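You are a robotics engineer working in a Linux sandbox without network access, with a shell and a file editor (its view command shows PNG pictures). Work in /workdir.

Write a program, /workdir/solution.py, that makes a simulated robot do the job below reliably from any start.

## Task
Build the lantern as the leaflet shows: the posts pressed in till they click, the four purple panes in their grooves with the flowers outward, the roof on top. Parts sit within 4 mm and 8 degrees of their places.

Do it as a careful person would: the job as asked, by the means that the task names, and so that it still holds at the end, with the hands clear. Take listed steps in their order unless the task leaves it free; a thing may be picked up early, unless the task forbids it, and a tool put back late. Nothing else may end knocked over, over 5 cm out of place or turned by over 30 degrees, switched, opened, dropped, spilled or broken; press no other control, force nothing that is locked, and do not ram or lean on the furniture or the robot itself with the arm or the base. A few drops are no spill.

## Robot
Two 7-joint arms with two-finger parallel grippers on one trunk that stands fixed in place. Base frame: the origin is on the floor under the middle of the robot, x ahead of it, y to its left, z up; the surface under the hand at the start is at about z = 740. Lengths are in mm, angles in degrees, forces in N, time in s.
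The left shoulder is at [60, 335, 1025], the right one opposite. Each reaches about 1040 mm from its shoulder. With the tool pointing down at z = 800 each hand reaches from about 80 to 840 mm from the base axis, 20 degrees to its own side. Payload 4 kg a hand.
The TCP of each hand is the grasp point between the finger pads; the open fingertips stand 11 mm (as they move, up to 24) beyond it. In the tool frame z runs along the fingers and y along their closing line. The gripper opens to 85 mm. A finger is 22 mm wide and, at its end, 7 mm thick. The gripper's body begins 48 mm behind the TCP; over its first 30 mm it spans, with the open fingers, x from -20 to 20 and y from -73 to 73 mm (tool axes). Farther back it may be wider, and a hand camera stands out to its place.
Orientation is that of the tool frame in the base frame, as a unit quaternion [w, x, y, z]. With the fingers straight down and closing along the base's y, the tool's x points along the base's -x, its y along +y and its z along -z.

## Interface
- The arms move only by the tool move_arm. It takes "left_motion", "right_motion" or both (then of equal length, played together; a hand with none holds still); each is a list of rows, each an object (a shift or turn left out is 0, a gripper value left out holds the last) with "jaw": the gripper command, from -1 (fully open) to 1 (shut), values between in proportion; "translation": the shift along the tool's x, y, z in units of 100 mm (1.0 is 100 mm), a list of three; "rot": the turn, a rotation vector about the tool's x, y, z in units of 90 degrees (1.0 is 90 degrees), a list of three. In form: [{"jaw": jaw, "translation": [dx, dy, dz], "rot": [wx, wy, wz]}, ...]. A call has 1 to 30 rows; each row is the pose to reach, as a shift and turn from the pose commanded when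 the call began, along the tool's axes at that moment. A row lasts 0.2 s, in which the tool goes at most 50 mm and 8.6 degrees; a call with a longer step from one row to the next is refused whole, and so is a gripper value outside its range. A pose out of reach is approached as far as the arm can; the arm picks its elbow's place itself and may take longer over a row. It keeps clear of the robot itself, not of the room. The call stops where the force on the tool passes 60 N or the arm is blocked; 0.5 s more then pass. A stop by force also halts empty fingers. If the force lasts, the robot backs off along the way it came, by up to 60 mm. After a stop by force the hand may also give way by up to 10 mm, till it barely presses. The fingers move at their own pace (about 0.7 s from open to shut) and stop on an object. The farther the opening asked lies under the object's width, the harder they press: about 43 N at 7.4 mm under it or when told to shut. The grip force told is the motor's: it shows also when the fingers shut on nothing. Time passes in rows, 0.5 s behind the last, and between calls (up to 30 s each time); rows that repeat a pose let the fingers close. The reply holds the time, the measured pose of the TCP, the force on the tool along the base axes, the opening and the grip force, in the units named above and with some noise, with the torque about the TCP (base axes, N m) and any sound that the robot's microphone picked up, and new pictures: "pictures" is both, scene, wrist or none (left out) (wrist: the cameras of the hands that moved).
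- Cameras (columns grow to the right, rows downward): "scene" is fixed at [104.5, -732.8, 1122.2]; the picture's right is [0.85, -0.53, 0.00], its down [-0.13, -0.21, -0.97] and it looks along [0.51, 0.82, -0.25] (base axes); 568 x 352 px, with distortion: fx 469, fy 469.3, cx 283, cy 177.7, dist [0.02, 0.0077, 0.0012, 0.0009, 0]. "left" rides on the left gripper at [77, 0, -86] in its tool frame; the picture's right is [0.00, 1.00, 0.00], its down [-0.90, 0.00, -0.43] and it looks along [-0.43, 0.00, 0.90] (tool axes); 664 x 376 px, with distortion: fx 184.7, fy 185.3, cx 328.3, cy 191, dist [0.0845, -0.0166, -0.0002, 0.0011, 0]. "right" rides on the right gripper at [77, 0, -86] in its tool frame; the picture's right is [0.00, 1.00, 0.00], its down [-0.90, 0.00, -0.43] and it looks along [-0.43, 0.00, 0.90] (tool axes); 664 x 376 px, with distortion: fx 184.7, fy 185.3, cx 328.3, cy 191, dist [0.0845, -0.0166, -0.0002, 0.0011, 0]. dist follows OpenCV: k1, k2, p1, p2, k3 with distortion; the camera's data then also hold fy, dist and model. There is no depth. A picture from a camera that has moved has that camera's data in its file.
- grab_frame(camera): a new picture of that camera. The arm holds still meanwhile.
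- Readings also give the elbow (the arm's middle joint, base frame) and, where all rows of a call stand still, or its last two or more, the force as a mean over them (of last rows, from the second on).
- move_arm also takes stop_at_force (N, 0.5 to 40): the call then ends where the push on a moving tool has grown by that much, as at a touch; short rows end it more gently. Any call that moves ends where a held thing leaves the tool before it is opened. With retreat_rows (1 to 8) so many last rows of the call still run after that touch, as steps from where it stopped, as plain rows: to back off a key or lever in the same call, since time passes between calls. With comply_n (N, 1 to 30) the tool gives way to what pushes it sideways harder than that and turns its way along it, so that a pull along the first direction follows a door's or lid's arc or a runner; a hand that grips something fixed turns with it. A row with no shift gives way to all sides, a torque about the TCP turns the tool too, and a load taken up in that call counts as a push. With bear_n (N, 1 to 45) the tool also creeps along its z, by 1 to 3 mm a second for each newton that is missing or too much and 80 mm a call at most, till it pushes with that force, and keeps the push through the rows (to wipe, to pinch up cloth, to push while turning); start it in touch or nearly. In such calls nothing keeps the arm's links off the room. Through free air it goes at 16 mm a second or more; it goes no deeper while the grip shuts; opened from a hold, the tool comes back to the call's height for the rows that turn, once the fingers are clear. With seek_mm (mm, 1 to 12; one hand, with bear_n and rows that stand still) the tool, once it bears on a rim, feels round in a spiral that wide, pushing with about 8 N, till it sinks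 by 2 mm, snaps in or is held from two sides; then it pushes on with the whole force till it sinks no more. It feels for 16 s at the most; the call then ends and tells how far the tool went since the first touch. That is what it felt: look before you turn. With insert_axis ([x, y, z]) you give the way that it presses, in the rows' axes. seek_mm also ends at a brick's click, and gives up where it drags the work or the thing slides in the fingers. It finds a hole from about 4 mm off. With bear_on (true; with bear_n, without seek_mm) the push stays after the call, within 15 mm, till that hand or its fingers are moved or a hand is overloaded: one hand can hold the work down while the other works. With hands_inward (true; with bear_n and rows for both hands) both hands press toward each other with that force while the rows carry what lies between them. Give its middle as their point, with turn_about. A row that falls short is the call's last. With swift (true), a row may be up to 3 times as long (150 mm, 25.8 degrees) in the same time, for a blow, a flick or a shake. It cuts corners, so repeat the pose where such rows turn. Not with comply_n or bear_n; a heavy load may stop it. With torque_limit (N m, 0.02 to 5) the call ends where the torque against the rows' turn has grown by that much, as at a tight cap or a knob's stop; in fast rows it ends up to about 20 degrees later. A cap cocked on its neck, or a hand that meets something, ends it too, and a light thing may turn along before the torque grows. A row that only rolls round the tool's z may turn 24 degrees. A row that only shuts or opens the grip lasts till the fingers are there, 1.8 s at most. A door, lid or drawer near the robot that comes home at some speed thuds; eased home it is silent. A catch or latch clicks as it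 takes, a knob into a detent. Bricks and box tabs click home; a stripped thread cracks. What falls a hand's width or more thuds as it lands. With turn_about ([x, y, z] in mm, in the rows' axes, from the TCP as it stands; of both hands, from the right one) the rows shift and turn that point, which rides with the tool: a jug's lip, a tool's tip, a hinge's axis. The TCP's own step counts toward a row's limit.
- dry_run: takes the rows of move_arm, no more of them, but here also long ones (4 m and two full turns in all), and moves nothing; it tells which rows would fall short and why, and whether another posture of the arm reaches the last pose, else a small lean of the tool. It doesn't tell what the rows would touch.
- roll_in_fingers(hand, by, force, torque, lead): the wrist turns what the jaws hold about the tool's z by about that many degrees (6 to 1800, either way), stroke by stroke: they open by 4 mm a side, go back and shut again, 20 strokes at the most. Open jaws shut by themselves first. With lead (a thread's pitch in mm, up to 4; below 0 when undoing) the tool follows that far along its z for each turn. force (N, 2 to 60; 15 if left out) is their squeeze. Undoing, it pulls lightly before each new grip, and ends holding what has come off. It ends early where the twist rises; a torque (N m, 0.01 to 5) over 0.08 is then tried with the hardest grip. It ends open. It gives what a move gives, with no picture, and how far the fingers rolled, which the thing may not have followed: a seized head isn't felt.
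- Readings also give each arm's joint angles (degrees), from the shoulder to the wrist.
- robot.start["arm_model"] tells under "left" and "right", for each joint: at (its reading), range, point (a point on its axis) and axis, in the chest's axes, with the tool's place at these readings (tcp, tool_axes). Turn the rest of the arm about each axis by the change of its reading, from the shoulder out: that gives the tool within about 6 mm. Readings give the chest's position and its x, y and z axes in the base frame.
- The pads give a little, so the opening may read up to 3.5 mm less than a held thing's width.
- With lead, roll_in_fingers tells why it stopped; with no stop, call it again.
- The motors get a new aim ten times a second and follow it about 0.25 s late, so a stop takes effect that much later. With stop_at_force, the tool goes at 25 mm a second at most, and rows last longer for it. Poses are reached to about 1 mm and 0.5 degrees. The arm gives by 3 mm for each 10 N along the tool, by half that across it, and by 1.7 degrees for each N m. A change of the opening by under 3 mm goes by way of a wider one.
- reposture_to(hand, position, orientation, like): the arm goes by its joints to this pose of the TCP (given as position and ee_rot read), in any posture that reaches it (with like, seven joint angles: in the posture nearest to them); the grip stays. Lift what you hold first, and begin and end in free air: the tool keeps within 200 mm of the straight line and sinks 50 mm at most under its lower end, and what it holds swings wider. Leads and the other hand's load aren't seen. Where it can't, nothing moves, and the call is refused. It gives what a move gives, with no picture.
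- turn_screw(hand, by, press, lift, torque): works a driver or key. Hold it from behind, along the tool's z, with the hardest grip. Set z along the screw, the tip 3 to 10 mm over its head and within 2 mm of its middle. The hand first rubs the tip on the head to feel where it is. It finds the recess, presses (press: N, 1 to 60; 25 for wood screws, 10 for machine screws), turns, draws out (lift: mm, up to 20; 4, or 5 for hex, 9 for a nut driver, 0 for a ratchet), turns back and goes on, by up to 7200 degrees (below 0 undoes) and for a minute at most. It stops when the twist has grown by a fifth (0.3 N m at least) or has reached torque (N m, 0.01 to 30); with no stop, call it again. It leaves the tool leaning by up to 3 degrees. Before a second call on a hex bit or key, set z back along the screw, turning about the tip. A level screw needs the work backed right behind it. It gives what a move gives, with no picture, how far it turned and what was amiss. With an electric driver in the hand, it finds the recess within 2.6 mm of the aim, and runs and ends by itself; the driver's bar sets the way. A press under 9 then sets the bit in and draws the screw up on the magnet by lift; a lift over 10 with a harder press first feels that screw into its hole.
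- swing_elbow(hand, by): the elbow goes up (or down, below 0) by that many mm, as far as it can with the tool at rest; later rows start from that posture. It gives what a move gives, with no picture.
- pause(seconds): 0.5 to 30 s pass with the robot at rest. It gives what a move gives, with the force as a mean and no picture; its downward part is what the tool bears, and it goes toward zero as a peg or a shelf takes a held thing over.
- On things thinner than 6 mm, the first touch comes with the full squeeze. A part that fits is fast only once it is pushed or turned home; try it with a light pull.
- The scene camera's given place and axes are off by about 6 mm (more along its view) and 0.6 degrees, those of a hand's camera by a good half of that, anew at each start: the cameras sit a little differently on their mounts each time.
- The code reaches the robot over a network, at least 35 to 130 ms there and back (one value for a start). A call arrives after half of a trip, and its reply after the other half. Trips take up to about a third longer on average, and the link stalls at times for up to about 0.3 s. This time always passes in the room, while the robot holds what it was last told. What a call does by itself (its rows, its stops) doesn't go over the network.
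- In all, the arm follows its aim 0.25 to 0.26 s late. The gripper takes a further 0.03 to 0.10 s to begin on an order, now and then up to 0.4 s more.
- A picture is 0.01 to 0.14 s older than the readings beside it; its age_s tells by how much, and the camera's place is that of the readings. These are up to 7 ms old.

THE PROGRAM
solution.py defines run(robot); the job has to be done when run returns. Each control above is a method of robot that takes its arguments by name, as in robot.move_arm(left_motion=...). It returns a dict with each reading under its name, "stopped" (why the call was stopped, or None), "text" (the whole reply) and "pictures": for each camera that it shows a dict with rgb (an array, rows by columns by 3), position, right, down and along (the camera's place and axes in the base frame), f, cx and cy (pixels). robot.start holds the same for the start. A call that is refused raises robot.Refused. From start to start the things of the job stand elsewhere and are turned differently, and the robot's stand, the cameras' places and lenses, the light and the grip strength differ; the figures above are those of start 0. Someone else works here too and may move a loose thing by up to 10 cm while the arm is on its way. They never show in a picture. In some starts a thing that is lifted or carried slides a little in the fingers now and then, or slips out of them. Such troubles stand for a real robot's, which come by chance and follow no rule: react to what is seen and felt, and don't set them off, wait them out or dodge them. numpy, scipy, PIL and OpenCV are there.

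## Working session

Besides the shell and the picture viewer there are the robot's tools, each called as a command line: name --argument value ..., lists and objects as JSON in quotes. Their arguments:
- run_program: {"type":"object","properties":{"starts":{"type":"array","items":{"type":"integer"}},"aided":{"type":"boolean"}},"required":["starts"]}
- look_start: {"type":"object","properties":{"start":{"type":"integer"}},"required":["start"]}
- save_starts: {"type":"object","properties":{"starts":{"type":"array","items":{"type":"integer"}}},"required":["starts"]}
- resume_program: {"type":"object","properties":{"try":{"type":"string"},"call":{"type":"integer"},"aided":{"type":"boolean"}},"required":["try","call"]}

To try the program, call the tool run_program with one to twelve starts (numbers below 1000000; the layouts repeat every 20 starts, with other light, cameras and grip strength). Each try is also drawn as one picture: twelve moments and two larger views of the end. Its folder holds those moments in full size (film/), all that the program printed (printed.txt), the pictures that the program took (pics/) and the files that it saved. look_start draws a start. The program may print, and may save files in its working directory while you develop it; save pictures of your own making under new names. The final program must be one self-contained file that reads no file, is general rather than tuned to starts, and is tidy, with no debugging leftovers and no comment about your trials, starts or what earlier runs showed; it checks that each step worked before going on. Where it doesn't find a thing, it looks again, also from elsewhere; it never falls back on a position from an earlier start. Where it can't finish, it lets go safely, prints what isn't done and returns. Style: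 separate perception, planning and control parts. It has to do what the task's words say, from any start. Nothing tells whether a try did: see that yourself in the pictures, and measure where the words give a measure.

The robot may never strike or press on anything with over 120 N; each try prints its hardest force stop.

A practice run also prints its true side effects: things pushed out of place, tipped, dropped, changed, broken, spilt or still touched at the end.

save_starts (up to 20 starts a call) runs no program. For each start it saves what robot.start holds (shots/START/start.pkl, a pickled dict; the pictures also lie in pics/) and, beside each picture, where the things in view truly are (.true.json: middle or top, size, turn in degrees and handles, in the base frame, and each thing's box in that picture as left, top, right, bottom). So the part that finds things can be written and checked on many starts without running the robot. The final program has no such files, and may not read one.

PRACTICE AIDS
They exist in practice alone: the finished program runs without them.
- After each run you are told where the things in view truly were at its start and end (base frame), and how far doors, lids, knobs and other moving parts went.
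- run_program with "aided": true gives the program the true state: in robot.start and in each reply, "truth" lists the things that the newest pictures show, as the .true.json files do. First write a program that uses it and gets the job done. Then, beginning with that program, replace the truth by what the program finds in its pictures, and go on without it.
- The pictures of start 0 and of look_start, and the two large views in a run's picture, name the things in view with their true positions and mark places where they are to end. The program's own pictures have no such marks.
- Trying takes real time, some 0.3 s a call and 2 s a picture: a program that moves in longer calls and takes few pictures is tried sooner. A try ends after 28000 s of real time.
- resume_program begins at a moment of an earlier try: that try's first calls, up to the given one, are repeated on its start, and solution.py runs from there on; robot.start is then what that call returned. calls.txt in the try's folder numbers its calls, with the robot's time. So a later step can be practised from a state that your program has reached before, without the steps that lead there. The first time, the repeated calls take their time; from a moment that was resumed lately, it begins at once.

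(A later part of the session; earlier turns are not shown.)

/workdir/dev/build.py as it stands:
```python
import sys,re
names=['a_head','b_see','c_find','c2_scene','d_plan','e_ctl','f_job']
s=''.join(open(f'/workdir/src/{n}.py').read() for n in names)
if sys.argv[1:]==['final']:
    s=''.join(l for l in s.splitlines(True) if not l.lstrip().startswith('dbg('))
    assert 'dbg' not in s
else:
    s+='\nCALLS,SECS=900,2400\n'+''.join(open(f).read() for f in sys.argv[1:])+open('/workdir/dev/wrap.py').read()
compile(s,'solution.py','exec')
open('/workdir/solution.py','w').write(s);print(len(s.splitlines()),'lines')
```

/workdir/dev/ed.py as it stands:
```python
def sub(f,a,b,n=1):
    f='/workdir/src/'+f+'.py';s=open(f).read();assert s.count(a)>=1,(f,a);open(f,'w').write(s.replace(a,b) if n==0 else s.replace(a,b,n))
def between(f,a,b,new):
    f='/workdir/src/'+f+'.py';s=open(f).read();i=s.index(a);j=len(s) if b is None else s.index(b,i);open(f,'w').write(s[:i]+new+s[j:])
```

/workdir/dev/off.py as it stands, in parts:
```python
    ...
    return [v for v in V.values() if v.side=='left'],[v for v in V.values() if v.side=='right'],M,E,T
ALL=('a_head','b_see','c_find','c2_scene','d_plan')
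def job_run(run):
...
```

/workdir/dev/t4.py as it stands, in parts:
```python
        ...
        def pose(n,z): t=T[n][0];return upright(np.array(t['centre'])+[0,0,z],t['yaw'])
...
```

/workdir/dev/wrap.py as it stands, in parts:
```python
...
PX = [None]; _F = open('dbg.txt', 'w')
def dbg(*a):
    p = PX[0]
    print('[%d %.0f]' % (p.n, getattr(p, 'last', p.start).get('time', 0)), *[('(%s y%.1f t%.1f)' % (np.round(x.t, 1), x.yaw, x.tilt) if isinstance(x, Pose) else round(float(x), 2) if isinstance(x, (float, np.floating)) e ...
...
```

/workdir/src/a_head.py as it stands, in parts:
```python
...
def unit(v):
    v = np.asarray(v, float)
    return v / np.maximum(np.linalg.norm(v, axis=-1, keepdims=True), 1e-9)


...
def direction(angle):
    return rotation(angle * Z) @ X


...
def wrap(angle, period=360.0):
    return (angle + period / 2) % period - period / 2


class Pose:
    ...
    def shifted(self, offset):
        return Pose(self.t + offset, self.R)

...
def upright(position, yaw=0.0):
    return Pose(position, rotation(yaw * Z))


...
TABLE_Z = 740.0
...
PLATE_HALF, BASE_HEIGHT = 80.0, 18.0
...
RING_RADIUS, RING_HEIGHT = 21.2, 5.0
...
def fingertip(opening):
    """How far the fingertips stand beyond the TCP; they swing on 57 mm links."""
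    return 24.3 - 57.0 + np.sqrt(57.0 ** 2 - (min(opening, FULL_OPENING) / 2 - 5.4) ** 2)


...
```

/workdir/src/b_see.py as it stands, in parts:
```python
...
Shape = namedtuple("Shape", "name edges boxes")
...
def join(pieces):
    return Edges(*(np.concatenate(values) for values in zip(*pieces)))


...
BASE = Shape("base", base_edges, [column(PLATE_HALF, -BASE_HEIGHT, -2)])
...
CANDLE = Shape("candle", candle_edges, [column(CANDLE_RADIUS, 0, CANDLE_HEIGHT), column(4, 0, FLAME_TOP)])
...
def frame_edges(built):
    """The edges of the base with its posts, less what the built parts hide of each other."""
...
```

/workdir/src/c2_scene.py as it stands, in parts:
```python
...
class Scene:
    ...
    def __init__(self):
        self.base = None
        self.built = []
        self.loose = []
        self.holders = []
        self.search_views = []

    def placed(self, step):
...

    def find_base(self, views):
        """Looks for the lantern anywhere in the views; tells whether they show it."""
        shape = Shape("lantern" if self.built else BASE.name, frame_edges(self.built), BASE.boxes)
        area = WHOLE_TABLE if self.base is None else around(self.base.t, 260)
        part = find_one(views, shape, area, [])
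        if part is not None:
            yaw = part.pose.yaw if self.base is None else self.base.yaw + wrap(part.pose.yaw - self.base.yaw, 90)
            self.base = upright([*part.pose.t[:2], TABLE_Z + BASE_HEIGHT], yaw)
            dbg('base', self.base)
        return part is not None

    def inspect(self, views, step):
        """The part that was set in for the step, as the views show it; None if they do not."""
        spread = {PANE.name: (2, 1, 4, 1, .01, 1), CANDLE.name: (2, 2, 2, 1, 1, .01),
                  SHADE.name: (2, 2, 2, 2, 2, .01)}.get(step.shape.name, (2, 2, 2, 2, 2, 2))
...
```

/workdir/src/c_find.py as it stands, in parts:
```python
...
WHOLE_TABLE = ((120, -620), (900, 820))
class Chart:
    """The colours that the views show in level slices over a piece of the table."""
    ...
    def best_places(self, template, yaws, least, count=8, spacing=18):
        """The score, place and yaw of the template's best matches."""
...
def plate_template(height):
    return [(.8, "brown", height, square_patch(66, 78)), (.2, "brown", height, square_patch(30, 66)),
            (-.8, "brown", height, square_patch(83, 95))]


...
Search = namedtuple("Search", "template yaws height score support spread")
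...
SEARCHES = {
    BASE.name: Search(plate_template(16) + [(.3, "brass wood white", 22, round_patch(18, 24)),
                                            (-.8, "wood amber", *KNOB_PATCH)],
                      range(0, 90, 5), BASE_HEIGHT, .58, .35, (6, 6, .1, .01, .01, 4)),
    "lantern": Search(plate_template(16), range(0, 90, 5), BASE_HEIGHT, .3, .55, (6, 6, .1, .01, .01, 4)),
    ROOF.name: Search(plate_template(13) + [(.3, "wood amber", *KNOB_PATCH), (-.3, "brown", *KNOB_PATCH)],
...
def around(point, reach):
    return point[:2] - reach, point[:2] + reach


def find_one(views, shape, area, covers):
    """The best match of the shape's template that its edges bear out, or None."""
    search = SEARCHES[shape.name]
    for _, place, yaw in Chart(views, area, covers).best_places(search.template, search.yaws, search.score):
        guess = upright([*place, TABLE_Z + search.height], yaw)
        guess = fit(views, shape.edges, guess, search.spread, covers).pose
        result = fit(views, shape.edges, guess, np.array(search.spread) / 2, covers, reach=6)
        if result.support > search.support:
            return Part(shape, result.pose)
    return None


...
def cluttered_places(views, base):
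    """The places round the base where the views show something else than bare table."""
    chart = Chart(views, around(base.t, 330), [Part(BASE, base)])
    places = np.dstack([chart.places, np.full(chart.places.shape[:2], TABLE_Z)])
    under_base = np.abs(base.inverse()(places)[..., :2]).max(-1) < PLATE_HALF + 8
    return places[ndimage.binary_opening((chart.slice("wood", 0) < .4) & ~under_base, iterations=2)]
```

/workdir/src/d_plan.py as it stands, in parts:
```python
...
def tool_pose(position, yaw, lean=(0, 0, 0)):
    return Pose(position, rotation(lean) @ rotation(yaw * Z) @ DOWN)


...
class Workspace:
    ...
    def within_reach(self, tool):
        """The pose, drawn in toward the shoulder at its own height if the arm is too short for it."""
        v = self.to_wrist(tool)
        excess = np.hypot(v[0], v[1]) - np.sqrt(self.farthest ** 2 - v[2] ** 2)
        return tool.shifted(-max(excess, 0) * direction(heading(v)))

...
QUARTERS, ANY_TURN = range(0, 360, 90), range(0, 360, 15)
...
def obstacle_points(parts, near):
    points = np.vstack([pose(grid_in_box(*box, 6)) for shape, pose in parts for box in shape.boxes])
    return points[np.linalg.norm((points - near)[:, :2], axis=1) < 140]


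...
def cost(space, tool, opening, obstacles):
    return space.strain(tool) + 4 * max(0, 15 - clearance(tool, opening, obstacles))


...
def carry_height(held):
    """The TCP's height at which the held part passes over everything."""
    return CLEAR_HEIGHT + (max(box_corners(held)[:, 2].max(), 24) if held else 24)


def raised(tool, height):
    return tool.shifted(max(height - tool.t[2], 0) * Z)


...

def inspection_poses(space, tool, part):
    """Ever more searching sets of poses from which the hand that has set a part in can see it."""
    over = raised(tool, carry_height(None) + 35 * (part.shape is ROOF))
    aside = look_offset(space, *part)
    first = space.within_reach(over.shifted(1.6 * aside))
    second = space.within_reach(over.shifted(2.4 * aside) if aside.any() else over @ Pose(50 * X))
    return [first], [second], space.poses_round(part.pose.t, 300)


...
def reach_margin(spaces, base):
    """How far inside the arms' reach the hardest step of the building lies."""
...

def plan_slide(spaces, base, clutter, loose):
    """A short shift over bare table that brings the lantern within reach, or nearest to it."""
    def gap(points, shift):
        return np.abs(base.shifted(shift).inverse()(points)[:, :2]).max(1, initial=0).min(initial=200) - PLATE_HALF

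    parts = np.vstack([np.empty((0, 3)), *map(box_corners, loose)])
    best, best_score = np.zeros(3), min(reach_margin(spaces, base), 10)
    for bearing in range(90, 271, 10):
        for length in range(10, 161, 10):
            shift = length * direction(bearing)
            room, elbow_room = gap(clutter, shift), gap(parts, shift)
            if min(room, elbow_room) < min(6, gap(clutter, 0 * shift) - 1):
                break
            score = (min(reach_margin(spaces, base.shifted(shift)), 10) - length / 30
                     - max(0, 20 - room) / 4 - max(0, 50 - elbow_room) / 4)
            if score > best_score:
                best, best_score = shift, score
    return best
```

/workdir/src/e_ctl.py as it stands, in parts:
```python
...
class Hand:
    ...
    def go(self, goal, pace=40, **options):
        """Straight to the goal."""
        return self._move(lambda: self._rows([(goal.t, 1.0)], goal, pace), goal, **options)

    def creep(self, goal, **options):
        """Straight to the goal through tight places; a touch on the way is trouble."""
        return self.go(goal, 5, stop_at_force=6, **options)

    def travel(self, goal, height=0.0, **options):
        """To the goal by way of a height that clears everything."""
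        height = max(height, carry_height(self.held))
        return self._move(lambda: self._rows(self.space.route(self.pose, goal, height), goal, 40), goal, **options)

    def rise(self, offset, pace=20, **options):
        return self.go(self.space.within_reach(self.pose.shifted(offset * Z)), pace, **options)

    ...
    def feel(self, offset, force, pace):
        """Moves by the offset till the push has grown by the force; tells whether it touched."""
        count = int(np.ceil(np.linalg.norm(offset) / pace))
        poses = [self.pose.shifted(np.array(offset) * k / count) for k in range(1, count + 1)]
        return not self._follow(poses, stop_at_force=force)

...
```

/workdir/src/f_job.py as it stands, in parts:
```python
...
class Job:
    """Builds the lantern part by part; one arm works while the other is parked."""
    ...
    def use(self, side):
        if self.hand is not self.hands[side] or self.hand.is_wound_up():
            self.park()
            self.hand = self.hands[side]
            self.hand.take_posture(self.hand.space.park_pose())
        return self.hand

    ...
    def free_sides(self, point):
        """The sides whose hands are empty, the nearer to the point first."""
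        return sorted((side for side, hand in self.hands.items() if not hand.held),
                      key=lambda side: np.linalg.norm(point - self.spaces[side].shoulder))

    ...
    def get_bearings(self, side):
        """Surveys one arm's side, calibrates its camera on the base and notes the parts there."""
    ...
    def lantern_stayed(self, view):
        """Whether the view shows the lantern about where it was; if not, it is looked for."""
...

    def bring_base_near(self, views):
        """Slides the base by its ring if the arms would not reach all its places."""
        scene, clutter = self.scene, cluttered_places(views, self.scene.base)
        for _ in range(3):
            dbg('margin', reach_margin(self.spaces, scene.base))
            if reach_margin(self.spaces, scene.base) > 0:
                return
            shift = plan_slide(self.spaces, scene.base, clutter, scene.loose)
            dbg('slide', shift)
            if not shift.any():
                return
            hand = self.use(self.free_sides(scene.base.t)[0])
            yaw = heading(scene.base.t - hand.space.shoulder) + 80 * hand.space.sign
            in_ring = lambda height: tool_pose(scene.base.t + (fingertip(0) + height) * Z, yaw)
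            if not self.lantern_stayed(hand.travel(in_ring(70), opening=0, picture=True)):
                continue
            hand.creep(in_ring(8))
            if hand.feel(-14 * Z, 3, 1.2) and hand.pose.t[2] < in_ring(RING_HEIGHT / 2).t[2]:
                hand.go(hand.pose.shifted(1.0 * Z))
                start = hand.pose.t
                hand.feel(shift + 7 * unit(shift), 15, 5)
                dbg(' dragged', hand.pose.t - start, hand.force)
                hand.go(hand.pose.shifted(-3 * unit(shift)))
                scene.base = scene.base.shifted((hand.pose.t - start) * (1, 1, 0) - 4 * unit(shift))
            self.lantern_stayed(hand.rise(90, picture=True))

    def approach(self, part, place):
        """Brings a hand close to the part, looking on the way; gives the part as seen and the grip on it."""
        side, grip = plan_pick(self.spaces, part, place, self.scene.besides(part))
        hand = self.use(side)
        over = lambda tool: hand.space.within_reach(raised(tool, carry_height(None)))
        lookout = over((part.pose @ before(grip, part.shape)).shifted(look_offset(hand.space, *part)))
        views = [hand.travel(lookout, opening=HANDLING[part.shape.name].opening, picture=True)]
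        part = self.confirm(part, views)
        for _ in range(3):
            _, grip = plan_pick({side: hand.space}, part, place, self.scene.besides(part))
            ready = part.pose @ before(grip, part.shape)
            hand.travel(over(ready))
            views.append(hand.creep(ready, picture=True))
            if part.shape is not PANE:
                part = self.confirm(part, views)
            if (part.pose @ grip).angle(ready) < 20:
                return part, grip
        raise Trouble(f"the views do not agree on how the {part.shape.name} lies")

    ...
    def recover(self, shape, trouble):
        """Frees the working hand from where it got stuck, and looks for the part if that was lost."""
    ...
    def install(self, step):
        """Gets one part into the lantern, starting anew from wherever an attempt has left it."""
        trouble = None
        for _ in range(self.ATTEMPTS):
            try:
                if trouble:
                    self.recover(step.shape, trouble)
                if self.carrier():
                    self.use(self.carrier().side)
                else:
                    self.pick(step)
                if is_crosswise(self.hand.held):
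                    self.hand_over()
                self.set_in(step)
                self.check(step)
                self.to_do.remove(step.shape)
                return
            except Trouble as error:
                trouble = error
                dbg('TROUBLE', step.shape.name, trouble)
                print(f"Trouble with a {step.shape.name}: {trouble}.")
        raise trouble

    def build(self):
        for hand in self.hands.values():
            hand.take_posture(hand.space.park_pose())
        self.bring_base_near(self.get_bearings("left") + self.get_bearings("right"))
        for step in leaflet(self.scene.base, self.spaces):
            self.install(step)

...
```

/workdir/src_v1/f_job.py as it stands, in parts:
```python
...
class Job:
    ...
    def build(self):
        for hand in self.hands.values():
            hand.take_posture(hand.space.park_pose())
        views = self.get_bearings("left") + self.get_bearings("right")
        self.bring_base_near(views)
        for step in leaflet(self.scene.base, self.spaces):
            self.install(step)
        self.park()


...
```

```bash
cd /workdir; cat > dev/moved.py <<'E'
import pickle,sys,numpy as np,glob
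# things that jump while no hand holds anything
for run in sorted(sum((glob.glob('/workdir/runs/'+a) for a in sys.argv[1:]),[])):
    log=pickle.load(open(run+'/log.pkl','rb'));last={};ev=[]
    for i,(m,kw,o) in enumerate(log):
        if not isinstance(o,dict): continue
        for t in o.get('truth') or []:
            n=t['name']
            if n in('grooved post','purple pane'): continue
            c=np.array(t['centre'])
            if n in last and np.linalg.norm(c-last[n][0])>8 and abs(c[2]-last[n][0][2])<10 and c[2]<780:
                ev.append(f"{last[n][2]}->{i} {n.split()[-1]} {c-last[n][0]} yaw {t['yaw']-last[n][1]:.0f}")
            last[n]=(c,t['yaw'],i)
    print(run.split('/')[-1],' | '.join(ev))
E
timeout 500 python3 dev/moved.py '011_*' '014_*' '015_*'; timeout 500 python3 dev/slip.py '015_*'
```

```text
011_start46 
011_start47 
011_start48 27->28 base [-60.  -4.   0.] yaw 0
011_start49 
011_start50 27->28 base [-102.  -38.    0.] yaw -1
011_start51 27->28 base [-29.  -2.   0.] yaw 0
011_start52 
011_start53 
011_start54 
011_start55 
011_start56 
011_start57 26->27 base [  1. 111.   0.] yaw -1
014_start45 78->79 candle [-29.  -9.   0.] yaw -1
014_start53 
014_start55 
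014_start58 
014_start59 
014_start60 
014_start61 
014_start62 26->27 base [-47.  18.   0.] yaw 0
014_start63 28->29 base [-69. -41.   0.] yaw 1
014_start64 
014_start65 
014_start66 
015_start60 
015_start62 23->24 base [-67. -58.   0.] yaw 1 | 34->35 base [-13.  15.   0.] yaw 0
015_start63 28->29 base [-69. -41.   0.] yaw 0 | 93->94 candle [-53. -85.   0.] yaw 0
015_start67 
015_start68 24->25 base [ 64. -11.   0.] yaw -1 | 39->40 base [-124.    6.    0.] yaw 1
015_start69 
015_start70 27->28 base [-103.  -37.    0.] yaw 0
015_start71 27->28 base [-27.  -2.   0.] yaw 0
015_start72 
015_start74 
015_start76 
015_start77 26->27 base [  2. 109.   0.] yaw -3
015_start60 
015_start62 59 t179.0 +6s post d[-0.8 -0.4  2.4] tilt0 | 162 t444.4 +5s pane d[0.2 0.1 3.1] tilt90 | 192 t521.4 +6s roof d[-0.  -0.2  4.2] tilt0
015_start63 83 t214.1 +1s post d[-0.9  0.1  8.6] tilt1 | 123 t318.2 +1s shade d[-0.4  0.2  6.4] tilt0 | 151 t383.1 +66s shade d[-0.3  0.2  5.7] tilt0 | 177 t445.4 +7s pane d[ 0.5 -0.3  8.6] tilt90 | 220 t554.9 +5s pane d[0.7 0.7 3.4] tilt90 | 236 t597.5 +6s roof d[ 0.4 -0.6  3.4] tilt0 | 273 t664.0 +72s roof d[0.3 1.3 4.2] tilt0
015_start67 92 t244.6 +12s candle d[-0.   0.2  2.2] tilt0 | 103 t272.2 +1s shade d[-0.9 -0.5  5.4] tilt12 | 104 t278.3 +8s shade d[ 0.1 -0.3  0. ] tilt1 | 177 t465.4 +15s pane d[-0.3  0.2  4.7] tilt90
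015_start68 
015_start69 187 t505.1 +5s roof d[ 0.3  0.7 -0.4] tilt0
015_start70 
015_start71 
015_start72 121 t336.4 +8s pane d[0.8 0.5 2.5] tilt90 | 122 t338.6 +10s pane d[-0.7  0.   3.8] tilt90
015_start74 32 t118.8 +12s post d[-0.8 -0.5  2.2] tilt0 | 45 t144.6 +1s post d[ 0.7 -0.6  3.9] tilt1 | 120 t346.2 +8s pane d[ 0.2 -0.   2.9] tilt90 | 151 t419.9 +5s pane d[-0.6  0.3  2.3] tilt90
015_start76 74 t197.8 +4s post d[-0.3 -0.1  2.2] tilt0 | 101 t272.0 +6s shade d[ 0.1 -0.7  0.5] tilt1 | 116 t317.5 +8s pane d[-0.3 -0.1  3.5] tilt90 | 147 t395.2 +6s pane d[ 0.1 -0.8  5.7] tilt90 | 179 t473.8 OUT None | 192 t509.7 +5s roof d[-0.1 -0.2  0.4] tilt2
015_start77 38 t134.3 +5s post d[ 0.4 -0.9  3.3] tilt0 | 131 t370.8 +8s pane d[ 0.1 -0.1  3. ] tilt90 | 190 t525.4 +5s roof d[-0.1  0.2  3.5] tilt1 | 281 t680.5 +160s roof d[-0.   0.3  2.4] tilt0
```

```bash
cd /workdir; timeout 500 python3 dev/slip.py '010_*' '011_*' '014_*' | cut -c1-420; python3 - <<'E'
import pickle,glob,numpy as np
for run in sorted(glob.glob('/workdir/runs/01[0145]_*')):
    log=pickle.load(open(run+'/log.pkl','rb'))
    for i,(m,kw,o) in enumerate(log):
        if isinstance(o,dict) and 'left the tool' in str(o.get('stopped')):
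            s='left' if 'left_motion' in kw else 'right'
            print(run[-11:],i,o['stopped'][:40],[(log[j][2]['time'],np.round(log[j][2][s+'_position']).tolist()) for j in range(i-2,i+1)])
E
```

```text
010_start40 91 t233.7 +5s candle d[-0.2 -0.2  0.1] tilt4 | 286 t685.1 +5s roof d[0.1 0.4 2.9] tilt1
010_start41 88 t236.9 +7s candle d[0.2 0.4 0.1] tilt8 | 91 t245.8 +16s candle d[-0.4 -0.1  0.3] tilt2
010_start42 64 t187.2 +2s post d[-0.5  0.4  6.7] tilt0 | 127 t346.1 +8s pane d[-0.9 -0.7  5.3] tilt90
010_start43 99 t253.8 +5s candle d[ 0.1 -0.4  0. ] tilt6
010_start44 97 t251.8 +6s candle d[-0.3  0.2 -0.1] tilt5
010_start45 29 t100.0 OUT thud
011_start46 
011_start47 86 t232.0 +6s candle d[ 0.2 -0.6 -0.2] tilt4 | 99 t271.6 +8s shade d[-0.2  0.1 -0.3] tilt1
011_start48 157 t420.1 +15s pane d[ 2.2 -0.2  0.3] tilt90
011_start49 88 t237.8 +6s candle d[0.2 0.3 0.3] tilt4 | 177 t477.5 +5s roof d[-0.7 -0.6 -0.3] tilt0
011_start50 107 t289.9 +11s shade d[-0.   0.1  6.4] tilt0 | 142 t373.8 +6s pane d[0.  0.3 5.5] tilt90
011_start51 
011_start52 89 t239.7 +6s candle d[ 0.1  0.7 -0.1] tilt4 | 120 t321.0 +8s pane d[-0.4 -0.5  5.7] tilt90 | 155 t400.7 +5s pane d[-0.2 -0.1  3.8] tilt90
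011_start53 123 t317.5 +1s pane d[ 0.1  0.  18.1] tilt90 | 145 t373.6 +58s pane d[1.2 0.6 3.7] tilt90
011_start54 84 t256.1 +6s candle d[-0.3 -0.6  0.4] tilt5
011_start55 30 t97.7 OUT thud
011_start56 104 t274.7 +6s shade d[ 0.6  0.3 -0.3] tilt1 | 184 t478.6 +5s roof d[0.3 0.1 0.8] tilt1
011_start57 
014_start45 30 t97.6 +5s post d[-0.9  0.4  4.1] tilt0 | 123 t342.3 +1s pane d[-0.6 -0.6 25.2] tilt90
014_start53 30 t95.5 +5s post d[ 0.  -0.3  2.8] tilt0 | 48 t132.7 +5s post d[0.  0.1 2.9] tilt0
014_start55 30 t96.3 +6s post d[-1.  -0.4  2.1] tilt1 | 89 t239.9 +6s candle d[ 0.2  0.4 -0. ] tilt2 | 108 t291.5 +6s shade d[-0.2  0.2  0.1] tilt1 | 123 t331.6 +1s pane d[ 0.3  0.4 18.8] tilt90 | 180 t482.6 OUT thud
014_start58 117 t313.9 +8s pane d[-0.2 -0.4  2.4] tilt90
014_start59 
014_start60 
014_start61 
014_start62 123 t345.9 +7s pane d[ 0.9 -0.7  4.1] tilt90 | 267 t794.8 +156s pane d[ 0.4 -0.1  6.7] tilt90
014_start63 83 t217.6 +5s post d[-0.6 -0.2  2.2] tilt0 | 112 t292.8 +6s shade d[ 0.4 -0.4 11. ] tilt1 | 232 t587.2 OUT None
014_start64 
014_start65 
014_start66 
010_start45 29 stopped in row 17 (left hand): the held  [(95.0, [569.0, -76.0, 1032.0]), (96.0, [569.0, -75.0, 1030.0]), (100.0, [590.0, -92.0, 958.0])]
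011_start55 30 stopped in row 14 (left hand): the held  [(93.1, [480.0, 388.0, 872.0]), (94.5, [481.0, 388.0, 897.0]), (97.7, [536.0, 88.0, 1030.0])]
014_start55 180 stopped in row 9 (left hand): the held t [(479.0, [685.0, 391.0, 797.0]), (480.4, [684.0, 391.0, 823.0]), (482.6, [602.0, 317.0, 969.0])]
014_start63 232 stopped in row 6 (left hand): the held t [(583.8, [734.0, 498.0, 796.0]), (585.1, [734.0, 498.0, 823.0]), (587.2, [691.0, 473.0, 968.0])]
015_start76 179 stopped in row 7 (left hand): the held t [(470.5, [581.0, 254.0, 800.0]), (471.9, [581.0, 251.0, 824.0]), (473.8, [542.0, 228.0, 967.0])]
```

```bash
cd /workdir/dev; python3 - <<'E'
from ed import *
sub('c_find','''"lantern": Search(plate_template(16), range(0, 90, 5),''','''"lantern": Search(plate_template(16), range(-45, 45, 5),''')
sub('c_find','''def find_one(views, shape, area, covers):
    """The best match of the shape's template that its edges bear out, or None."""
    search = SEARCHES[shape.name]
    for _, place, yaw in Chart(views, area, covers).best_places(search.template, search.yaws, search.score):''','''def find_one(views, shape, area, covers, known_yaw=0.0):
    """The best match of the shape's template that its edges bear out, or None."""
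    search = SEARCHES[shape.name]
    yaws = [known_yaw + yaw for yaw in search.yaws]
    for _, place, yaw in Chart(views, area, covers).best_places(search.template, yaws, search.score):''')
between('c2_scene','    def find_base','    def inspect','''    def find_base(self, views):
        """Looks for the base anywhere, or for the lantern round its old place; tells whether the views show it."""
        if self.built:
            lantern = Shape("lantern", frame_edges(self.built), BASE.boxes)
            part = find_one(views, lantern, around(self.base.t, 260), [], self.base.yaw)
        else:
            part = find_one(views, BASE, WHOLE_TABLE, [])
        if part is not None:
            yaw = part.pose.yaw if self.base is None else self.base.yaw + wrap(part.pose.yaw - self.base.yaw, 90)
            self.base = upright([*part.pose.t[:2], TABLE_Z + BASE_HEIGHT], yaw)
            dbg('base', self.base)
        return part is not None

''')
sub('c2_scene','''        self.holders = []
''','''        self.holders = []
        self.clutter = np.empty((0, 3))
''')
sub('d_plan','''def plan_slide(''','''def plan_ring_grip(space, lantern):
    """The tool's pose with its shut fingertips on the base, in the middle of the ring."""
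    base = lantern[0].pose
    tools = [tool_pose(base.t + fingertip(0) * Z, yaw) for yaw in ANY_TURN]
    obstacles = obstacle_points(lantern, base.t)
    return min(tools, key=lambda tool: cost(space, tool, 0, obstacles[obstacles[:, 2] > base.t[2]]))


def plan_slide(''')
between('f_job','    def bring_base_near','    def approach','''    def bring_base_near(self):
        """Slides the base by its ring, while that is empty, if the arms would not reach all its places."""
        scene = self.scene
        for _ in range(4):
            dbg('margin', reach_margin(self.spaces, scene.base))
            if reach_margin(self.spaces, scene.base) > 0 or CANDLE not in self.to_do:
                return
            shift = plan_slide(self.spaces, scene.base, scene.clutter, scene.loose)
            dbg('slide', shift)
            if not shift.any():
                return
            hand = self.use(self.free_sides(scene.base.t)[0])
            in_ring = lambda height: plan_ring_grip(hand.space, scene.lantern()).shifted(height * Z)
            hand.travel(hand.space.within_reach(raised(in_ring(0), carry_height(None))), opening=0)
            if not self.lantern_stayed(hand.creep(in_ring(70), picture=True)):
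                continue
            hand.creep(in_ring(8))
            if hand.feel(-14 * Z, 3, 1.2) and hand.pose.t[2] < in_ring(RING_HEIGHT / 2).t[2]:
                hand.go(hand.pose.shifted(1.0 * Z))
                start = hand.pose.t
                hand.feel(shift + 7 * unit(shift), 15, 5)
                dbg(' dragged', hand.pose.t - start, hand.force)
                hand.go(hand.pose.shifted(-3 * unit(shift)))
                scene.base = scene.base.shifted((hand.pose.t - start) * (1, 1, 0) - 4 * unit(shift))
            self.lantern_stayed(hand.rise(90, picture=True))

''')
sub('f_job','''        self.bring_base_near(self.get_bearings("left") + self.get_bearings("right"))
''','''        views = self.get_bearings("left") + self.get_bearings("right")
        self.scene.clutter = cluttered_places(views, self.scene.base)
''')
sub('f_job','''                    self.recover(step.shape, trouble)
''','''                    self.recover(step.shape, trouble)
                self.bring_base_near()
''')
E
sed -n '/def install/,$p' ../src/f_job.py
```

```text
    def install(self, step):
        """Gets one part into the lantern, starting anew from wherever an attempt has left it."""
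        trouble = None
        for _ in range(self.ATTEMPTS):
            try:
                if trouble:
                    self.recover(step.shape, trouble)
                self.bring_base_near()
                if self.carrier():
                    self.use(self.carrier().side)
                else:
                    self.pick(step)
                if is_crosswise(self.hand.held):
                    self.hand_over()
                self.set_in(step)
                self.check(step)
                self.to_do.remove(step.shape)
                return
            except Trouble as error:
                trouble = error
                dbg('TROUBLE', step.shape.name, trouble)
                print(f"Trouble with a {step.shape.name}: {trouble}.")
        raise trouble

    def build(self):
        for hand in self.hands.values():
            hand.take_posture(hand.space.park_pose())
        views = self.get_bearings("left") + self.get_bearings("right")
        self.scene.clutter = cluttered_places(views, self.scene.base)
        for step in leaflet(self.scene.base, self.spaces):
            self.install(step)

    def finish(self):
        """Sets down what is still held, about where it came from, and takes the hands clear."""
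        if self.carrier():
            hand = self.use(self.carrier().side)
            shape, goal = hand.held.shape, plan_put_back(hand.held, self.picked_from)
            hand.travel(hand.space.within_reach(raised(goal, carry_height(hand.held))))
            hand.feel(goal.t - hand.pose.t - 15 * Z, 3, 3)
            hand.set_opening(HANDLING[shape.name].opening)
        self.park()


def run(robot):
    job = Job(robot)
    for stage in (job.build, job.finish):
        try:
            stage()
        except Trouble as trouble:
            print(f"Stopped: {trouble}.")
    if job.to_do:
        print(f"Not done; not yet in the lantern: {', '.join(shape.name for shape in job.to_do)}.")
    else:
        print("The lantern is built.")
```

```bash
cd /workdir/dev; python3 - <<'E'
from ed import *
sub('f_job','''            if reach_margin(self.spaces, scene.base) > 0 or CANDLE not in self.to_do:''','''            if reach_margin(self.spaces, scene.base) > (-8 if scene.built else 0) or CANDLE not in self.to_do:''')
E
cat > job5.py <<'E'

_line_up=Job.line_up;_done=set()
def _shifting(self,step):
    global plan_slide,reach_margin
    k=len(self.scene.built);sc=self.scene
    rng=np.random.default_rng(int(PX[0].start['left_position'][0]*10)+k)
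    if k in (1,3,5,7,10) and k not in _done:
        _done.add(k)
        if k==3:
            old,ps,rm,side=sc.base,plan_slide,reach_margin,self.hand.side;n=[0]
            def far(sp,b):
                n[0]+=1;return -20 if n[0]<3 else 20
            plan_slide=lambda *a:np.array([min(90,650-old.t[0]),0,0]);reach_margin=far
            try: self.bring_base_near()
            finally: plan_slide,reach_margin=ps,rm
            dbg('PUSHED',sc.base);sc.base=old;self.use(side)
        else:
            sc.base=upright(sc.base.t+rng.uniform(15,100)*direction(rng.uniform(0,360)),sc.base.yaw+rng.uniform(-10,10));dbg('FAKE',sc.base)
    return _line_up(self,step)
Job.line_up=_shifting
E
cd ..; python3 dev/build.py dev/job5.py
```

```text
1790 lines
```

run_program --starts '[0,2,7,11,16,17]' --aided true

```text
start 0: the program ran to its end; ended at 745 s after 267 calls; force stops 0; side effects: none; picture: runs/016_start0/film.png
truly, at the start (base frame, mm): lantern base middle [542.0, 14.0, 751.0], turned -49.0 degrees; battery candle middle [382.0, 110.0, 760.0], turned -68.0 degrees; amber shade middle [611.0, 491.0, 778.0], turned 146.0 degrees; purple pane middle [434.0, -230.0, 812.0], turned -98.0 degrees; purple pane middle [500.0, -269.0, 812.0], turned -98.0 degrees; purple pane middle [573.0, -249.0, 812.0], turned -98.0 degrees; purple pane middle [638.0, -288.0, 812.0], turned -98.0 degrees; lantern roof middle [643.0, 267.0, 771.0], turned -5.0 degrees; grooved post middle [414.0, 372.0, 821.0], turned -97.0 degrees; grooved post middle [405.0, 297.0, 821.0], turned -97.0 degrees; grooved post middle [489.0, 363.0, 821.0], turned -97.0 degrees; grooved post middle [480.0, 288.0, 821.0], turned -97.0 degrees; pane board middle [542.0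, -297.0, 754.0], turned -98.0 degrees; post board middle [536.0, 377.0, 750.0], turned -97.0 degrees; lantern leaflet middle [870.0, -34.0, 873.0], turned -85.0 degrees
truly, at the end (base frame, mm): lantern base middle [554.0, -3.0, 751.0], turned -50.0 degrees; amber shade middle [555.0, -3.0, 788.0], turned 95.0 degrees; purple pane middle [604.0, 38.0, 818.0], turned 130.0 degrees; purple pane middle [595.0, -53.0, 818.0], turned 40.0 degrees; purple pane middle [513.0, 47.0, 818.0], turned -140.0 degrees; purple pane middle [504.0, -44.0, 818.0], turned -50.0 degrees; lantern roof middle [555.0, -3.0, 905.0], turned -50.0 degrees; grooved post middle [546.0, -94.0, 818.0], turned -140.0 degrees; grooved post middle [645.0, -11.0, 818.0], turned -140.0 degrees; grooved post middle [463.0, 5.0, 818.0], turned -140.0 degrees; post board middle [536.0, 377.0, 750.0], turned -97.0 degrees; pane board middle [541.0, -297.0, 754.0], turned -98.0 degrees
The lantern is built.

start 2: the program ran to its end; ended at 795 s after 279 calls; force stops 0; side effects: none; picture: runs/016_start2/film.png
truly, at the start (base frame, mm): lantern base middle [603.0, -23.0, 751.0], turned 33.0 degrees; battery candle middle [650.0, 141.0, 760.0], turned -113.0 degrees; amber shade middle [670.0, 242.0, 778.0], turned -21.0 degrees; purple pane middle [475.0, -331.0, 812.0], turned -83.0 degrees; purple pane middle [548.0, -352.0, 812.0], turned -83.0 degrees; purple pane middle [614.0, -314.0, 812.0], turned -83.0 degrees; purple pane middle [687.0, -336.0, 812.0], turned -83.0 degrees; lantern roof middle [715.0, 408.0, 771.0], turned -85.0 degrees; grooved post middle [484.0, 313.0, 821.0], turned -94.0 degrees; grooved post middle [479.0, 238.0, 821.0], turned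 -94.0 degrees; grooved post middle [559.0, 309.0, 821.0], turned -94.0 degrees; grooved post middle [554.0, 234.0, 821.0], turned -94.0 degrees; pane board middle [596.0, -369.0, 754.0], turned -83.0 degrees; post board middle [605.0, 326.0, 750.0], turned -94.0 degrees
truly, at the end (base frame, mm): lantern base middle [556.0, 8.0, 751.0], turned 37.0 degrees; amber shade middle [555.0, 8.0, 788.0], turned -65.0 degrees; purple pane middle [608.0, 46.0, 818.0], turned 127.0 degrees; purple pane middle [594.0, -44.0, 818.0], turned 37.0 degrees; purple pane middle [518.0, 59.0, 818.0], turned -143.0 degrees; purple pane middle [504.0, -30.0, 818.0], turned -53.0 degrees; lantern roof middle [557.0, 8.0, 905.0], turned -143.0 degrees; grooved post middle [544.0, -83.0, 818.0], turned -143.0 degrees; grooved post middle [646.0, -4.0, 818.0], turned -143.0 degrees; grooved post middle [465.0, 20.0, 818.0], turned -142.0 degrees; pane board middle [596.0, -369.0, 754.0], turned -83.0 degrees
The lantern is built.

start 7: the program ran to its end; ended at 724 s after 261 calls; force stops 0; side effects: none; picture: runs/016_start7/film.png
truly, at the start (base frame, mm): lantern base middle [471.0, 69.0, 751.0], turned 162.0 degrees; battery candle middle [479.0, 530.0, 760.0], turned -148.0 degrees; amber shade middle [533.0, 213.0, 775.0], turned -161.0 degrees; purple pane middle [414.0, -180.0, 812.0], turned -89.0 degrees; purple pane middle [484.0, -208.0, 812.0], turned -89.0 degrees; purple pane middle [554.0, -177.0, 812.0], turned -89.0 degrees; purple pane middle [624.0, -205.0, 812.0], turned -89.0 degrees; lantern roof middle [630.0, 411.0, 771.0], turned 69.0 degrees; grooved post middle [370.0, 340.0, 821.0], turned -90.0 degrees; grooved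 post middle [370.0, 265.0, 821.0], turned -90.0 degrees; grooved post middle [445.0, 340.0, 821.0], turned -90.0 degrees; grooved post middle [445.0, 265.0, 821.0], turned -90.0 degrees; pane board middle [530.0, -229.0, 754.0], turned -89.0 degrees; post board middle [490.0, 360.0, 750.0], turned -90.0 degrees; lantern leaflet middle [811.0, -7.0, 873.0], turned -89.0 degrees
truly, at the end (base frame, mm): lantern base middle [522.0, 38.0, 751.0], turned 160.0 degrees; amber shade middle [521.0, 39.0, 788.0], turned 91.0 degrees; purple pane middle [545.0, 99.0, 818.0], turned 160.0 degrees; purple pane middle [499.0, -22.0, 818.0], turned -20.0 degrees; purple pane middle [462.0, 62.0, 818.0], turned -110.0 degrees; lantern roof middle [523.0, 37.0, 905.0], turned 70.0 degrees; grooved post middle [605.0, 77.0, 818.0], turned -110.0 degrees; grooved post middle [561.0, -44.0, 818.0], turned -110.0 degrees; grooved post middle [484.0, 121.0, 818.0], turned -110.0 degrees; grooved post middle [439.0, 0.0, 818.0], turned -110.0 degrees; post board middle [490.0, 360.0, 750.0], turned -90.0 degrees
The lantern is built.

start 11: the program ran to its end; ended at 755 s after 269 calls; force stops 0; side effects: none; picture: runs/016_start11/film.png
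truly, at the start (base frame, mm): lantern base middle [559.0, 46.0, 751.0], turned -148.0 degrees; battery candle middle [558.0, 535.0, 768.0], turned -133.0 degrees; amber shade middle [463.0, 222.0, 770.0], turned -22.0 degrees; purple pane middle [495.0, -200.0, 812.0], turned -98.0 degrees; purple pane middle [560.0, -240.0, 812.0], turned -98.0 degrees; purple pane middle [634.0, -220.0, 812.0], turned -98.0 degrees; purple pane middle [699.0, -259.0, 812.0], turned -98.0 degrees; lantern roof middle [681.0, 346.0, 771.0], turned -53.0 degrees; grooved post middle [470.0, 390.0, 821.0], turned -90.0 degrees; grooved post middle [470.0, 315.0, 821.0], turned -90.0 degrees; grooved post middle [545.0, 390.0, 821.0], turned -90.0 degrees; grooved post middle [545.0, 315.0, 821.0], turned -90.0 degrees; pane board middle [602.0, -268.0, 754.0], turned -98.0 degrees; post board middle [590.0, 410.0, 750.0], turned -90.0 degrees; lantern leaflet middle [912.0, 175.0, 873.0], turned -89.0 degrees
truly, at the end (base frame, mm): lantern base middle [531.0, 42.0, 751.0], turned -149.0 degrees; purple pane middle [586.0, 74.0, 818.0], turned 121.0 degrees; purple pane middle [564.0, -14.0, 818.0], turned 32.0 degrees; purple pane middle [498.0, 97.0, 818.0], turned -149.0 degrees; purple pane middle [476.0, 9.0, 818.0], turned -59.0 degrees; lantern roof middle [532.0, 42.0, 905.0], turned -149.0 degrees; grooved post middle [509.0, -47.0, 818.0], turned -149.0 degrees; grooved post middle [620.0, 20.0, 818.0], turned -150.0 degrees; grooved post middle [442.0, 63.0, 818.0], turned -149.0 degrees; post board middle [590.0, 410.0, 750.0], turned -90.0 degrees
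The lantern is built.

start 16: the program ran to its end; ended at 1781 s after 501 calls; force stops 0; side effects: none; picture: runs/016_start16/film.png
truly, at the start (base frame, mm): lantern base middle [490.0, 63.0, 751.0], turned -177.0 degrees; battery candle middle [617.0, 421.0, 768.0], turned 21.0 degrees; amber shade middle [419.0, 526.0, 775.0], turned 56.0 degrees; purple pane middle [411.0, -193.0, 812.0], turned -92.0 degrees; purple pane middle [480.0, -225.0, 812.0], turned -92.0 degrees; purple pane middle [551.0, -197.0, 812.0], turned -92.0 degrees; purple pane middle [620.0, -229.0, 812.0], turned -92.0 degrees; lantern roof middle [579.0, 257.0, 771.0], turned -97.0 degrees; grooved post middle [362.0, 351.0, 821.0], turned -85.0 degrees; grooved post middle [369.0, 277.0, 821.0], turned -85.0 degrees; grooved post middle [437.0, 359.0, 821.0], turned -85.0 degrees; grooved post middle [444.0, 284.0, 821.0], turned -85.0 degrees; post board middle [480.0, 383.0, 750.0], turned -85.0 degrees; pane board middle [525.0, -248.0, 754.0], turned -92.0 degrees
truly, at the end (base frame, mm): lantern base middle [552.0, 31.0, 751.0], turned -176.0 degrees; amber shade middle [553.0, 30.0, 788.0], turned 37.0 degrees; purple pane middle [617.0, 35.0, 818.0], turned 94.0 degrees; purple pane middle [556.0, -33.0, 818.0], turned 4.0 degrees; purple pane middle [562.0, -76.0, 782.0], turned 145.0 degrees; purple pane middle [549.0, 96.0, 818.0], turned -176.0 degrees; lantern roof middle [579.0, 257.0, 771.0], turned -97.0 degrees; grooved post middle [621.0, -29.0, 818.0], turned -85.0 degrees; grooved post middle [612.0, 100.0, 818.0], turned 4.0 degrees; grooved post middle [493.0, -38.0, 818.0], turned -176.0 degrees; grooved post middle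 [483.0, 91.0, 818.0], turned -86.0 degrees; post board middle [480.0, 383.0, 750.0], turned -85.0 degrees
Trouble with a post: the post left the fingers.
Trouble with a pane: the pane left the fingers.
Trouble with a pane: a pane was not found.
Trouble with a pane: a pane was not found.
Trouble with a pane: a pane was not found.
Trouble with a pane: a pane was not found.
Trouble with a pane: a pane was not found.
Trouble with a pane: a pane was not found.
Trouble with a pane: a pane was not found.
Stopped: a pane was not found.
Not done; not yet in the lantern: pane, roof.

start 17: the program ran to its end; ended at 756 s after 229 calls; force stops 0; side effects: none; picture: runs/016_start17/film.png
truly, at the start (base frame, mm): lantern base middle [563.0, -118.0, 751.0], turned 74.0 degrees; battery candle middle [406.0, -3.0, 760.0], turned 87.0 degrees; amber shade middle [509.0, 382.0, 778.0], turned 174.0 degrees; purple pane middle [437.0, -356.0, 812.0], turned -99.0 degrees; purple pane middle [501.0, -397.0, 812.0], turned -99.0 degrees; purple pane middle [575.0, -379.0, 812.0], turned -99.0 degrees; purple pane middle [639.0, -421.0, 812.0], turned -99.0 degrees; lantern roof middle [648.0, 306.0, 771.0], turned 74.0 degrees; grooved post middle [401.0, 237.0, 821.0], turned -91.0 degrees; grooved post middle [400.0, 162.0, 821.0], turned -91.0 degrees; grooved post middle [476.0, 236.0, 821.0], turned -91.0 degrees; grooved post middle [475.0, 161.0, 821.0], turned -91.0 degrees; pane board middle [542.0, -427.0, 754.0], turned -99.0 degrees; post board middle [521.0, 256.0, 750.0], turned -91.0 degrees
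truly, at the end (base frame, mm): lantern base middle [631.0, -2.0, 751.0], turned 70.0 degrees; battery candle middle [406.0, -3.0, 760.0], turned 87.0 degrees; amber shade middle [509.0, 382.0, 778.0], turned 174.0 degrees; purple pane middle [437.0, -356.0, 812.0], turned -99.0 degrees; purple pane middle [501.0, -397.0, 812.0], turned -99.0 degrees; purple pane middle [575.0, -379.0, 812.0], turned -99.0 degrees; purple pane middle [639.0, -421.0, 812.0], turned -99.0 degrees; lantern roof middle [648.0, 306.0, 771.0], turned 74.0 degrees; grooved post middle [714.0, 37.0, 818.0], turned -110.0 degrees; grooved post middle [670.0, -84.0, 818.0], turned -110.0 degrees; grooved post middle [511.0, 106.0, 755.0], turned -91.0 degrees; grooved post middle [549.0, -41.0, 818.0], turned -110.0 degrees; pane board middle [542.0, -427.0, 754.0], turned -99.0 degrees; post board middle [521.0, 256.0, 750.0], turned -91.0 degrees
Trouble with a post: the post left the fingers.
Trouble with a post: the lantern was not found again.
Trouble with a post: the lantern was not found again.
Trouble with a post: the lantern was not found again.
Trouble with a post: the lantern was not found again.
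Trouble with a post: the lantern was not found again.
Stopped: the lantern was not found again.
Not done; not yet in the lantern: post, candle, shade, pane, pane, pane, pane, roof.
```

```bash
cd /workdir; grep -n -B12 -A14 -m2 "TROUBLE" runs/016_start17/dbg.txt | cut -c1-200; echo ------; grep -n -B5 -A5 "left the fingers" runs/016_start16/dbg.txt | cut -c1-200;  timeout 500 python3 dev/slip.py '016_*'
```

```text
56-[86 257]   confirm post ([475.7 236.4 884.8] y-0.0 t0.0) 0.98 0.8
57-[88 260]   confirm post ([475.8 236.4 884.8] y-0.3 t0.0) 0.99 0.83
58-[90 265] grip ([475.7 236.2 872.7] y-90.3 t179.9) 18.1 [-0.24 -0.03  0.  ]
59-[91 266] margin -20
60-[91 266] slide [83.81  0.    0.  ]
61-[96 284]   track ([566.1  -7.3 758. ] y73.4 t0.0) 0.75 415
62-[98 290]   >> stopped in row 9 (right hand): TOUCH
63-[100 296]  dragged [88.9 -0.2  1.8] [-1.2  0.2  1.5]
64-[102 299]   track ([647.9  -6.2 758. ] y69.7 t0.0) 0.77 440
65-[102 299] margin 20
66-[102 299] PUSHED ([647.9  -6.2 758. ] y69.7 t0.0)
67-[105 310]   >> heard: thud stopped in row 13 (left hand): the held thing left the tool
68:[105 310] TROUBLE post the post left the fingers
69-[110 323] stray post ([565.1 -44.9 881.6] y159.2 t0.3)
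70-[110 323] margin 10.32
71-[111 352]   confirm post ([564.7 -44.5 881.6] y159.8 t0.0) 0.9 0.95
72-[113 355]   confirm post ([564.6 -44.6 881.6] y160.2 t0.0) 0.91 0.94
73-[115 360] grip ([564.4 -44.7 869.7] y-19.7 t179.6) 18.2 [ 0.02 -0.04  0.06]
74-[117 366]    held [0.33 0.42 0.37] 0.76 [  0.07  -0.   -11.89] [  0.62  -0.05 -12.06] [-0.19 -5.58  0.  ]
75-[117 366]   track ([559.6  -1.5 758. ] y74.0 t0.0) 0.18 613
76:[134 429] TROUBLE post the lantern was not found again
77-[136 433] margin 10.32
78-[139 441]    held [0.46 0.44 0.48] 0.65 [  0.62  -0.05 -12.06] [  1.66  -0.13 -14.48] [-0.1  -3.59 -0.03]
79-[139 441]   track ([554.8  -4.4 758. ] y74.0 t0.0) 0.17 611
80-[156 505] TROUBLE post the lantern was not found again
81-[158 508] margin 10.32
82-[161 516]    held [0.32 0.3  0.33] 0.6 [  0.62  -0.05 -14.95] [  1.68  -0.03 -15.78] [-0.04 -5.35 -0.  ]
83-[161 516]   track ([551.7 -15.9 758. ] y74.9 t0.0) 0.24 606
84-[178 580] TROUBLE post the lantern was not found again
85-[180 583] margin 10.32
86-[183 591]    held [0.3  0.33 0.33] 0.45 [  1.68  -0.03 -15.78] [  2.86  -0.08 -19.05] [-0.05 -1.67 -0.02]
87-[183 591]   track ([554.2  -4.8 758. ] y73.5 t0.0) 0.18 611
88-[200 655] TROUBLE post the lantern was not found again
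89-[202 658] margin 10.32
90-[205 666]    held [0.14 0.19 0.22] 0.16 [  1.68  -0.03 -15.78] [  1.92   0.03 -16.32] [-0.07 -0.35  0.  ]
------
24-[42 126] grip ([368.4 277.6 872.5] y-84.9 t179.9) 17.7 [-0.13  0.24  0.21]
25-[43 128] FAKE ([459.3  86.2 758. ] y5.4 t0.0)
26-[44 131]    held [0.85 0.79 0.74] 0.82 [  0.25  -0.   -12.38] [ 1.09 -0.05 -9.71] [ 0.13 -0.36 -0.01]
27-[44 131]   track ([467.3  78.5 758. ] y6.5 t0.0) 0.07 355
28-[45 134]   >> heard: thud stopped in row 12 (left hand): the held thing left the tool
29:[45 134] TROUBLE post the post left the fingers
30-[50 146] stray post ([319.4 466.2 757.4] y-105.2 t89.9)
31-[50 146] margin 45.31
32-[54 170]   confirm post ([319.3 466.2 757.2] y-117.7 t90.1) 0.92 0.0
33-[57 180]   confirm post ([319.2 466.3 757.3] y-122.4 t90.2) 0.94 0.0
34-[59 184] grip ([399.6 434.8 777.7] y-21.3 t179.2) 17.9 [-0.02 -0.27  0.21]
--
137-[221 662]   inspect pane ([ 0.9  0.1 -1.2] y-0.3 t0.0) 0.94 88
138-[221 662] margin 9.06
139-[222 666]   confirm pane ([ 551.2 -197.3  810.9] y88.4 t0.1) 0.98 
140-[226 674] grip ([ 550.3 -197.   856.7] y88.4 t179.6) 1.4 [ 0.27 -0.12  0.19]
141-[228 678]   >> heard: thud stopped in row 13 (right hand): the held thing left the tool
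142:[228 678] TROUBLE pane the pane left the fingers
143-[233 692] stray pane None
144-[238 712] stray pane None
145-[245 733] stray pane None
146-[254 775] stray pane None
147-[263 818] stray pane None
016_start0 
016_start11 197 t576.2 +35s pane d[-0.5 -0.7  6.8] tilt90 | 214 t613.7 +5s pane d[ 0.3 -0.1  3.1] tilt90 | 260 t738.4 +48s roof d[ 0.  -0.2  3. ] tilt0
016_start16 45 t133.8 OUT thud | 61 t191.5 +7s post d[ 0.7 -0.2 -0. ] tilt45 | 70 t222.8 +16s post d[-0.   0.6 -0.2] tilt0 | 164 t489.3 +6s shade d[0.2 0.3 0.3] tilt1 | 189 t568.6 +8s pane d[-0.3  0.5  4.6] tilt90 | 228 t678.1 OUT thud
016_start17 54 t172.9 +5s post d[-0.2 -0.9  2.4] tilt1 | 105 t309.8 OUT thud | 116 t361.2 +1s post d[-2.6  0.3  0. ] tilt6 | 117 t365.6 +6s post d[-2.3 -0.2 -0.4] tilt11 | 132 t422.6 +63s post d[-2.7 -0.1 -0.6] tilt13 | 139 t440.9 +81s post d[-0.4  0.5 -0.3] tilt10 | 140 t444.2 +84s post d[-0.4 -0.2 -0.1] tilt16 | 162 t519.1 +159s post d[-1.4 -0.4  0.9] tilt19 | 183 t590.6 +231s post d[-0.1  0.  -0.3] tilt11 | 184 t594.0 +234s post d[-0.8 -0.  -0.6] tilt21 | 205 t666.0 +306s post d[ 1.   0.8 -0.9] tilt13 | 206 t669.6 +310s post d[-0.5 -0.5 -0.4] tilt24 | 225 t738.8 +379s post d[ 0.8  0.1 -0.9] tilt15
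016_start2 38 t121.3 +1s post d[-0.7 -0.3  4.3] tilt1 | 62 t195.7 +42s post d[-0.4 -0.5  3.3] tilt0 | 100 t294.2 +43s post d[1.  0.6 2.8] tilt0 | 272 t780.3 +35s roof d[ 0.1 -0.3  6.4] tilt0
016_start7 143 t399.9 +6s shade d[ 0.5 -0.6 -0.3] tilt2
```

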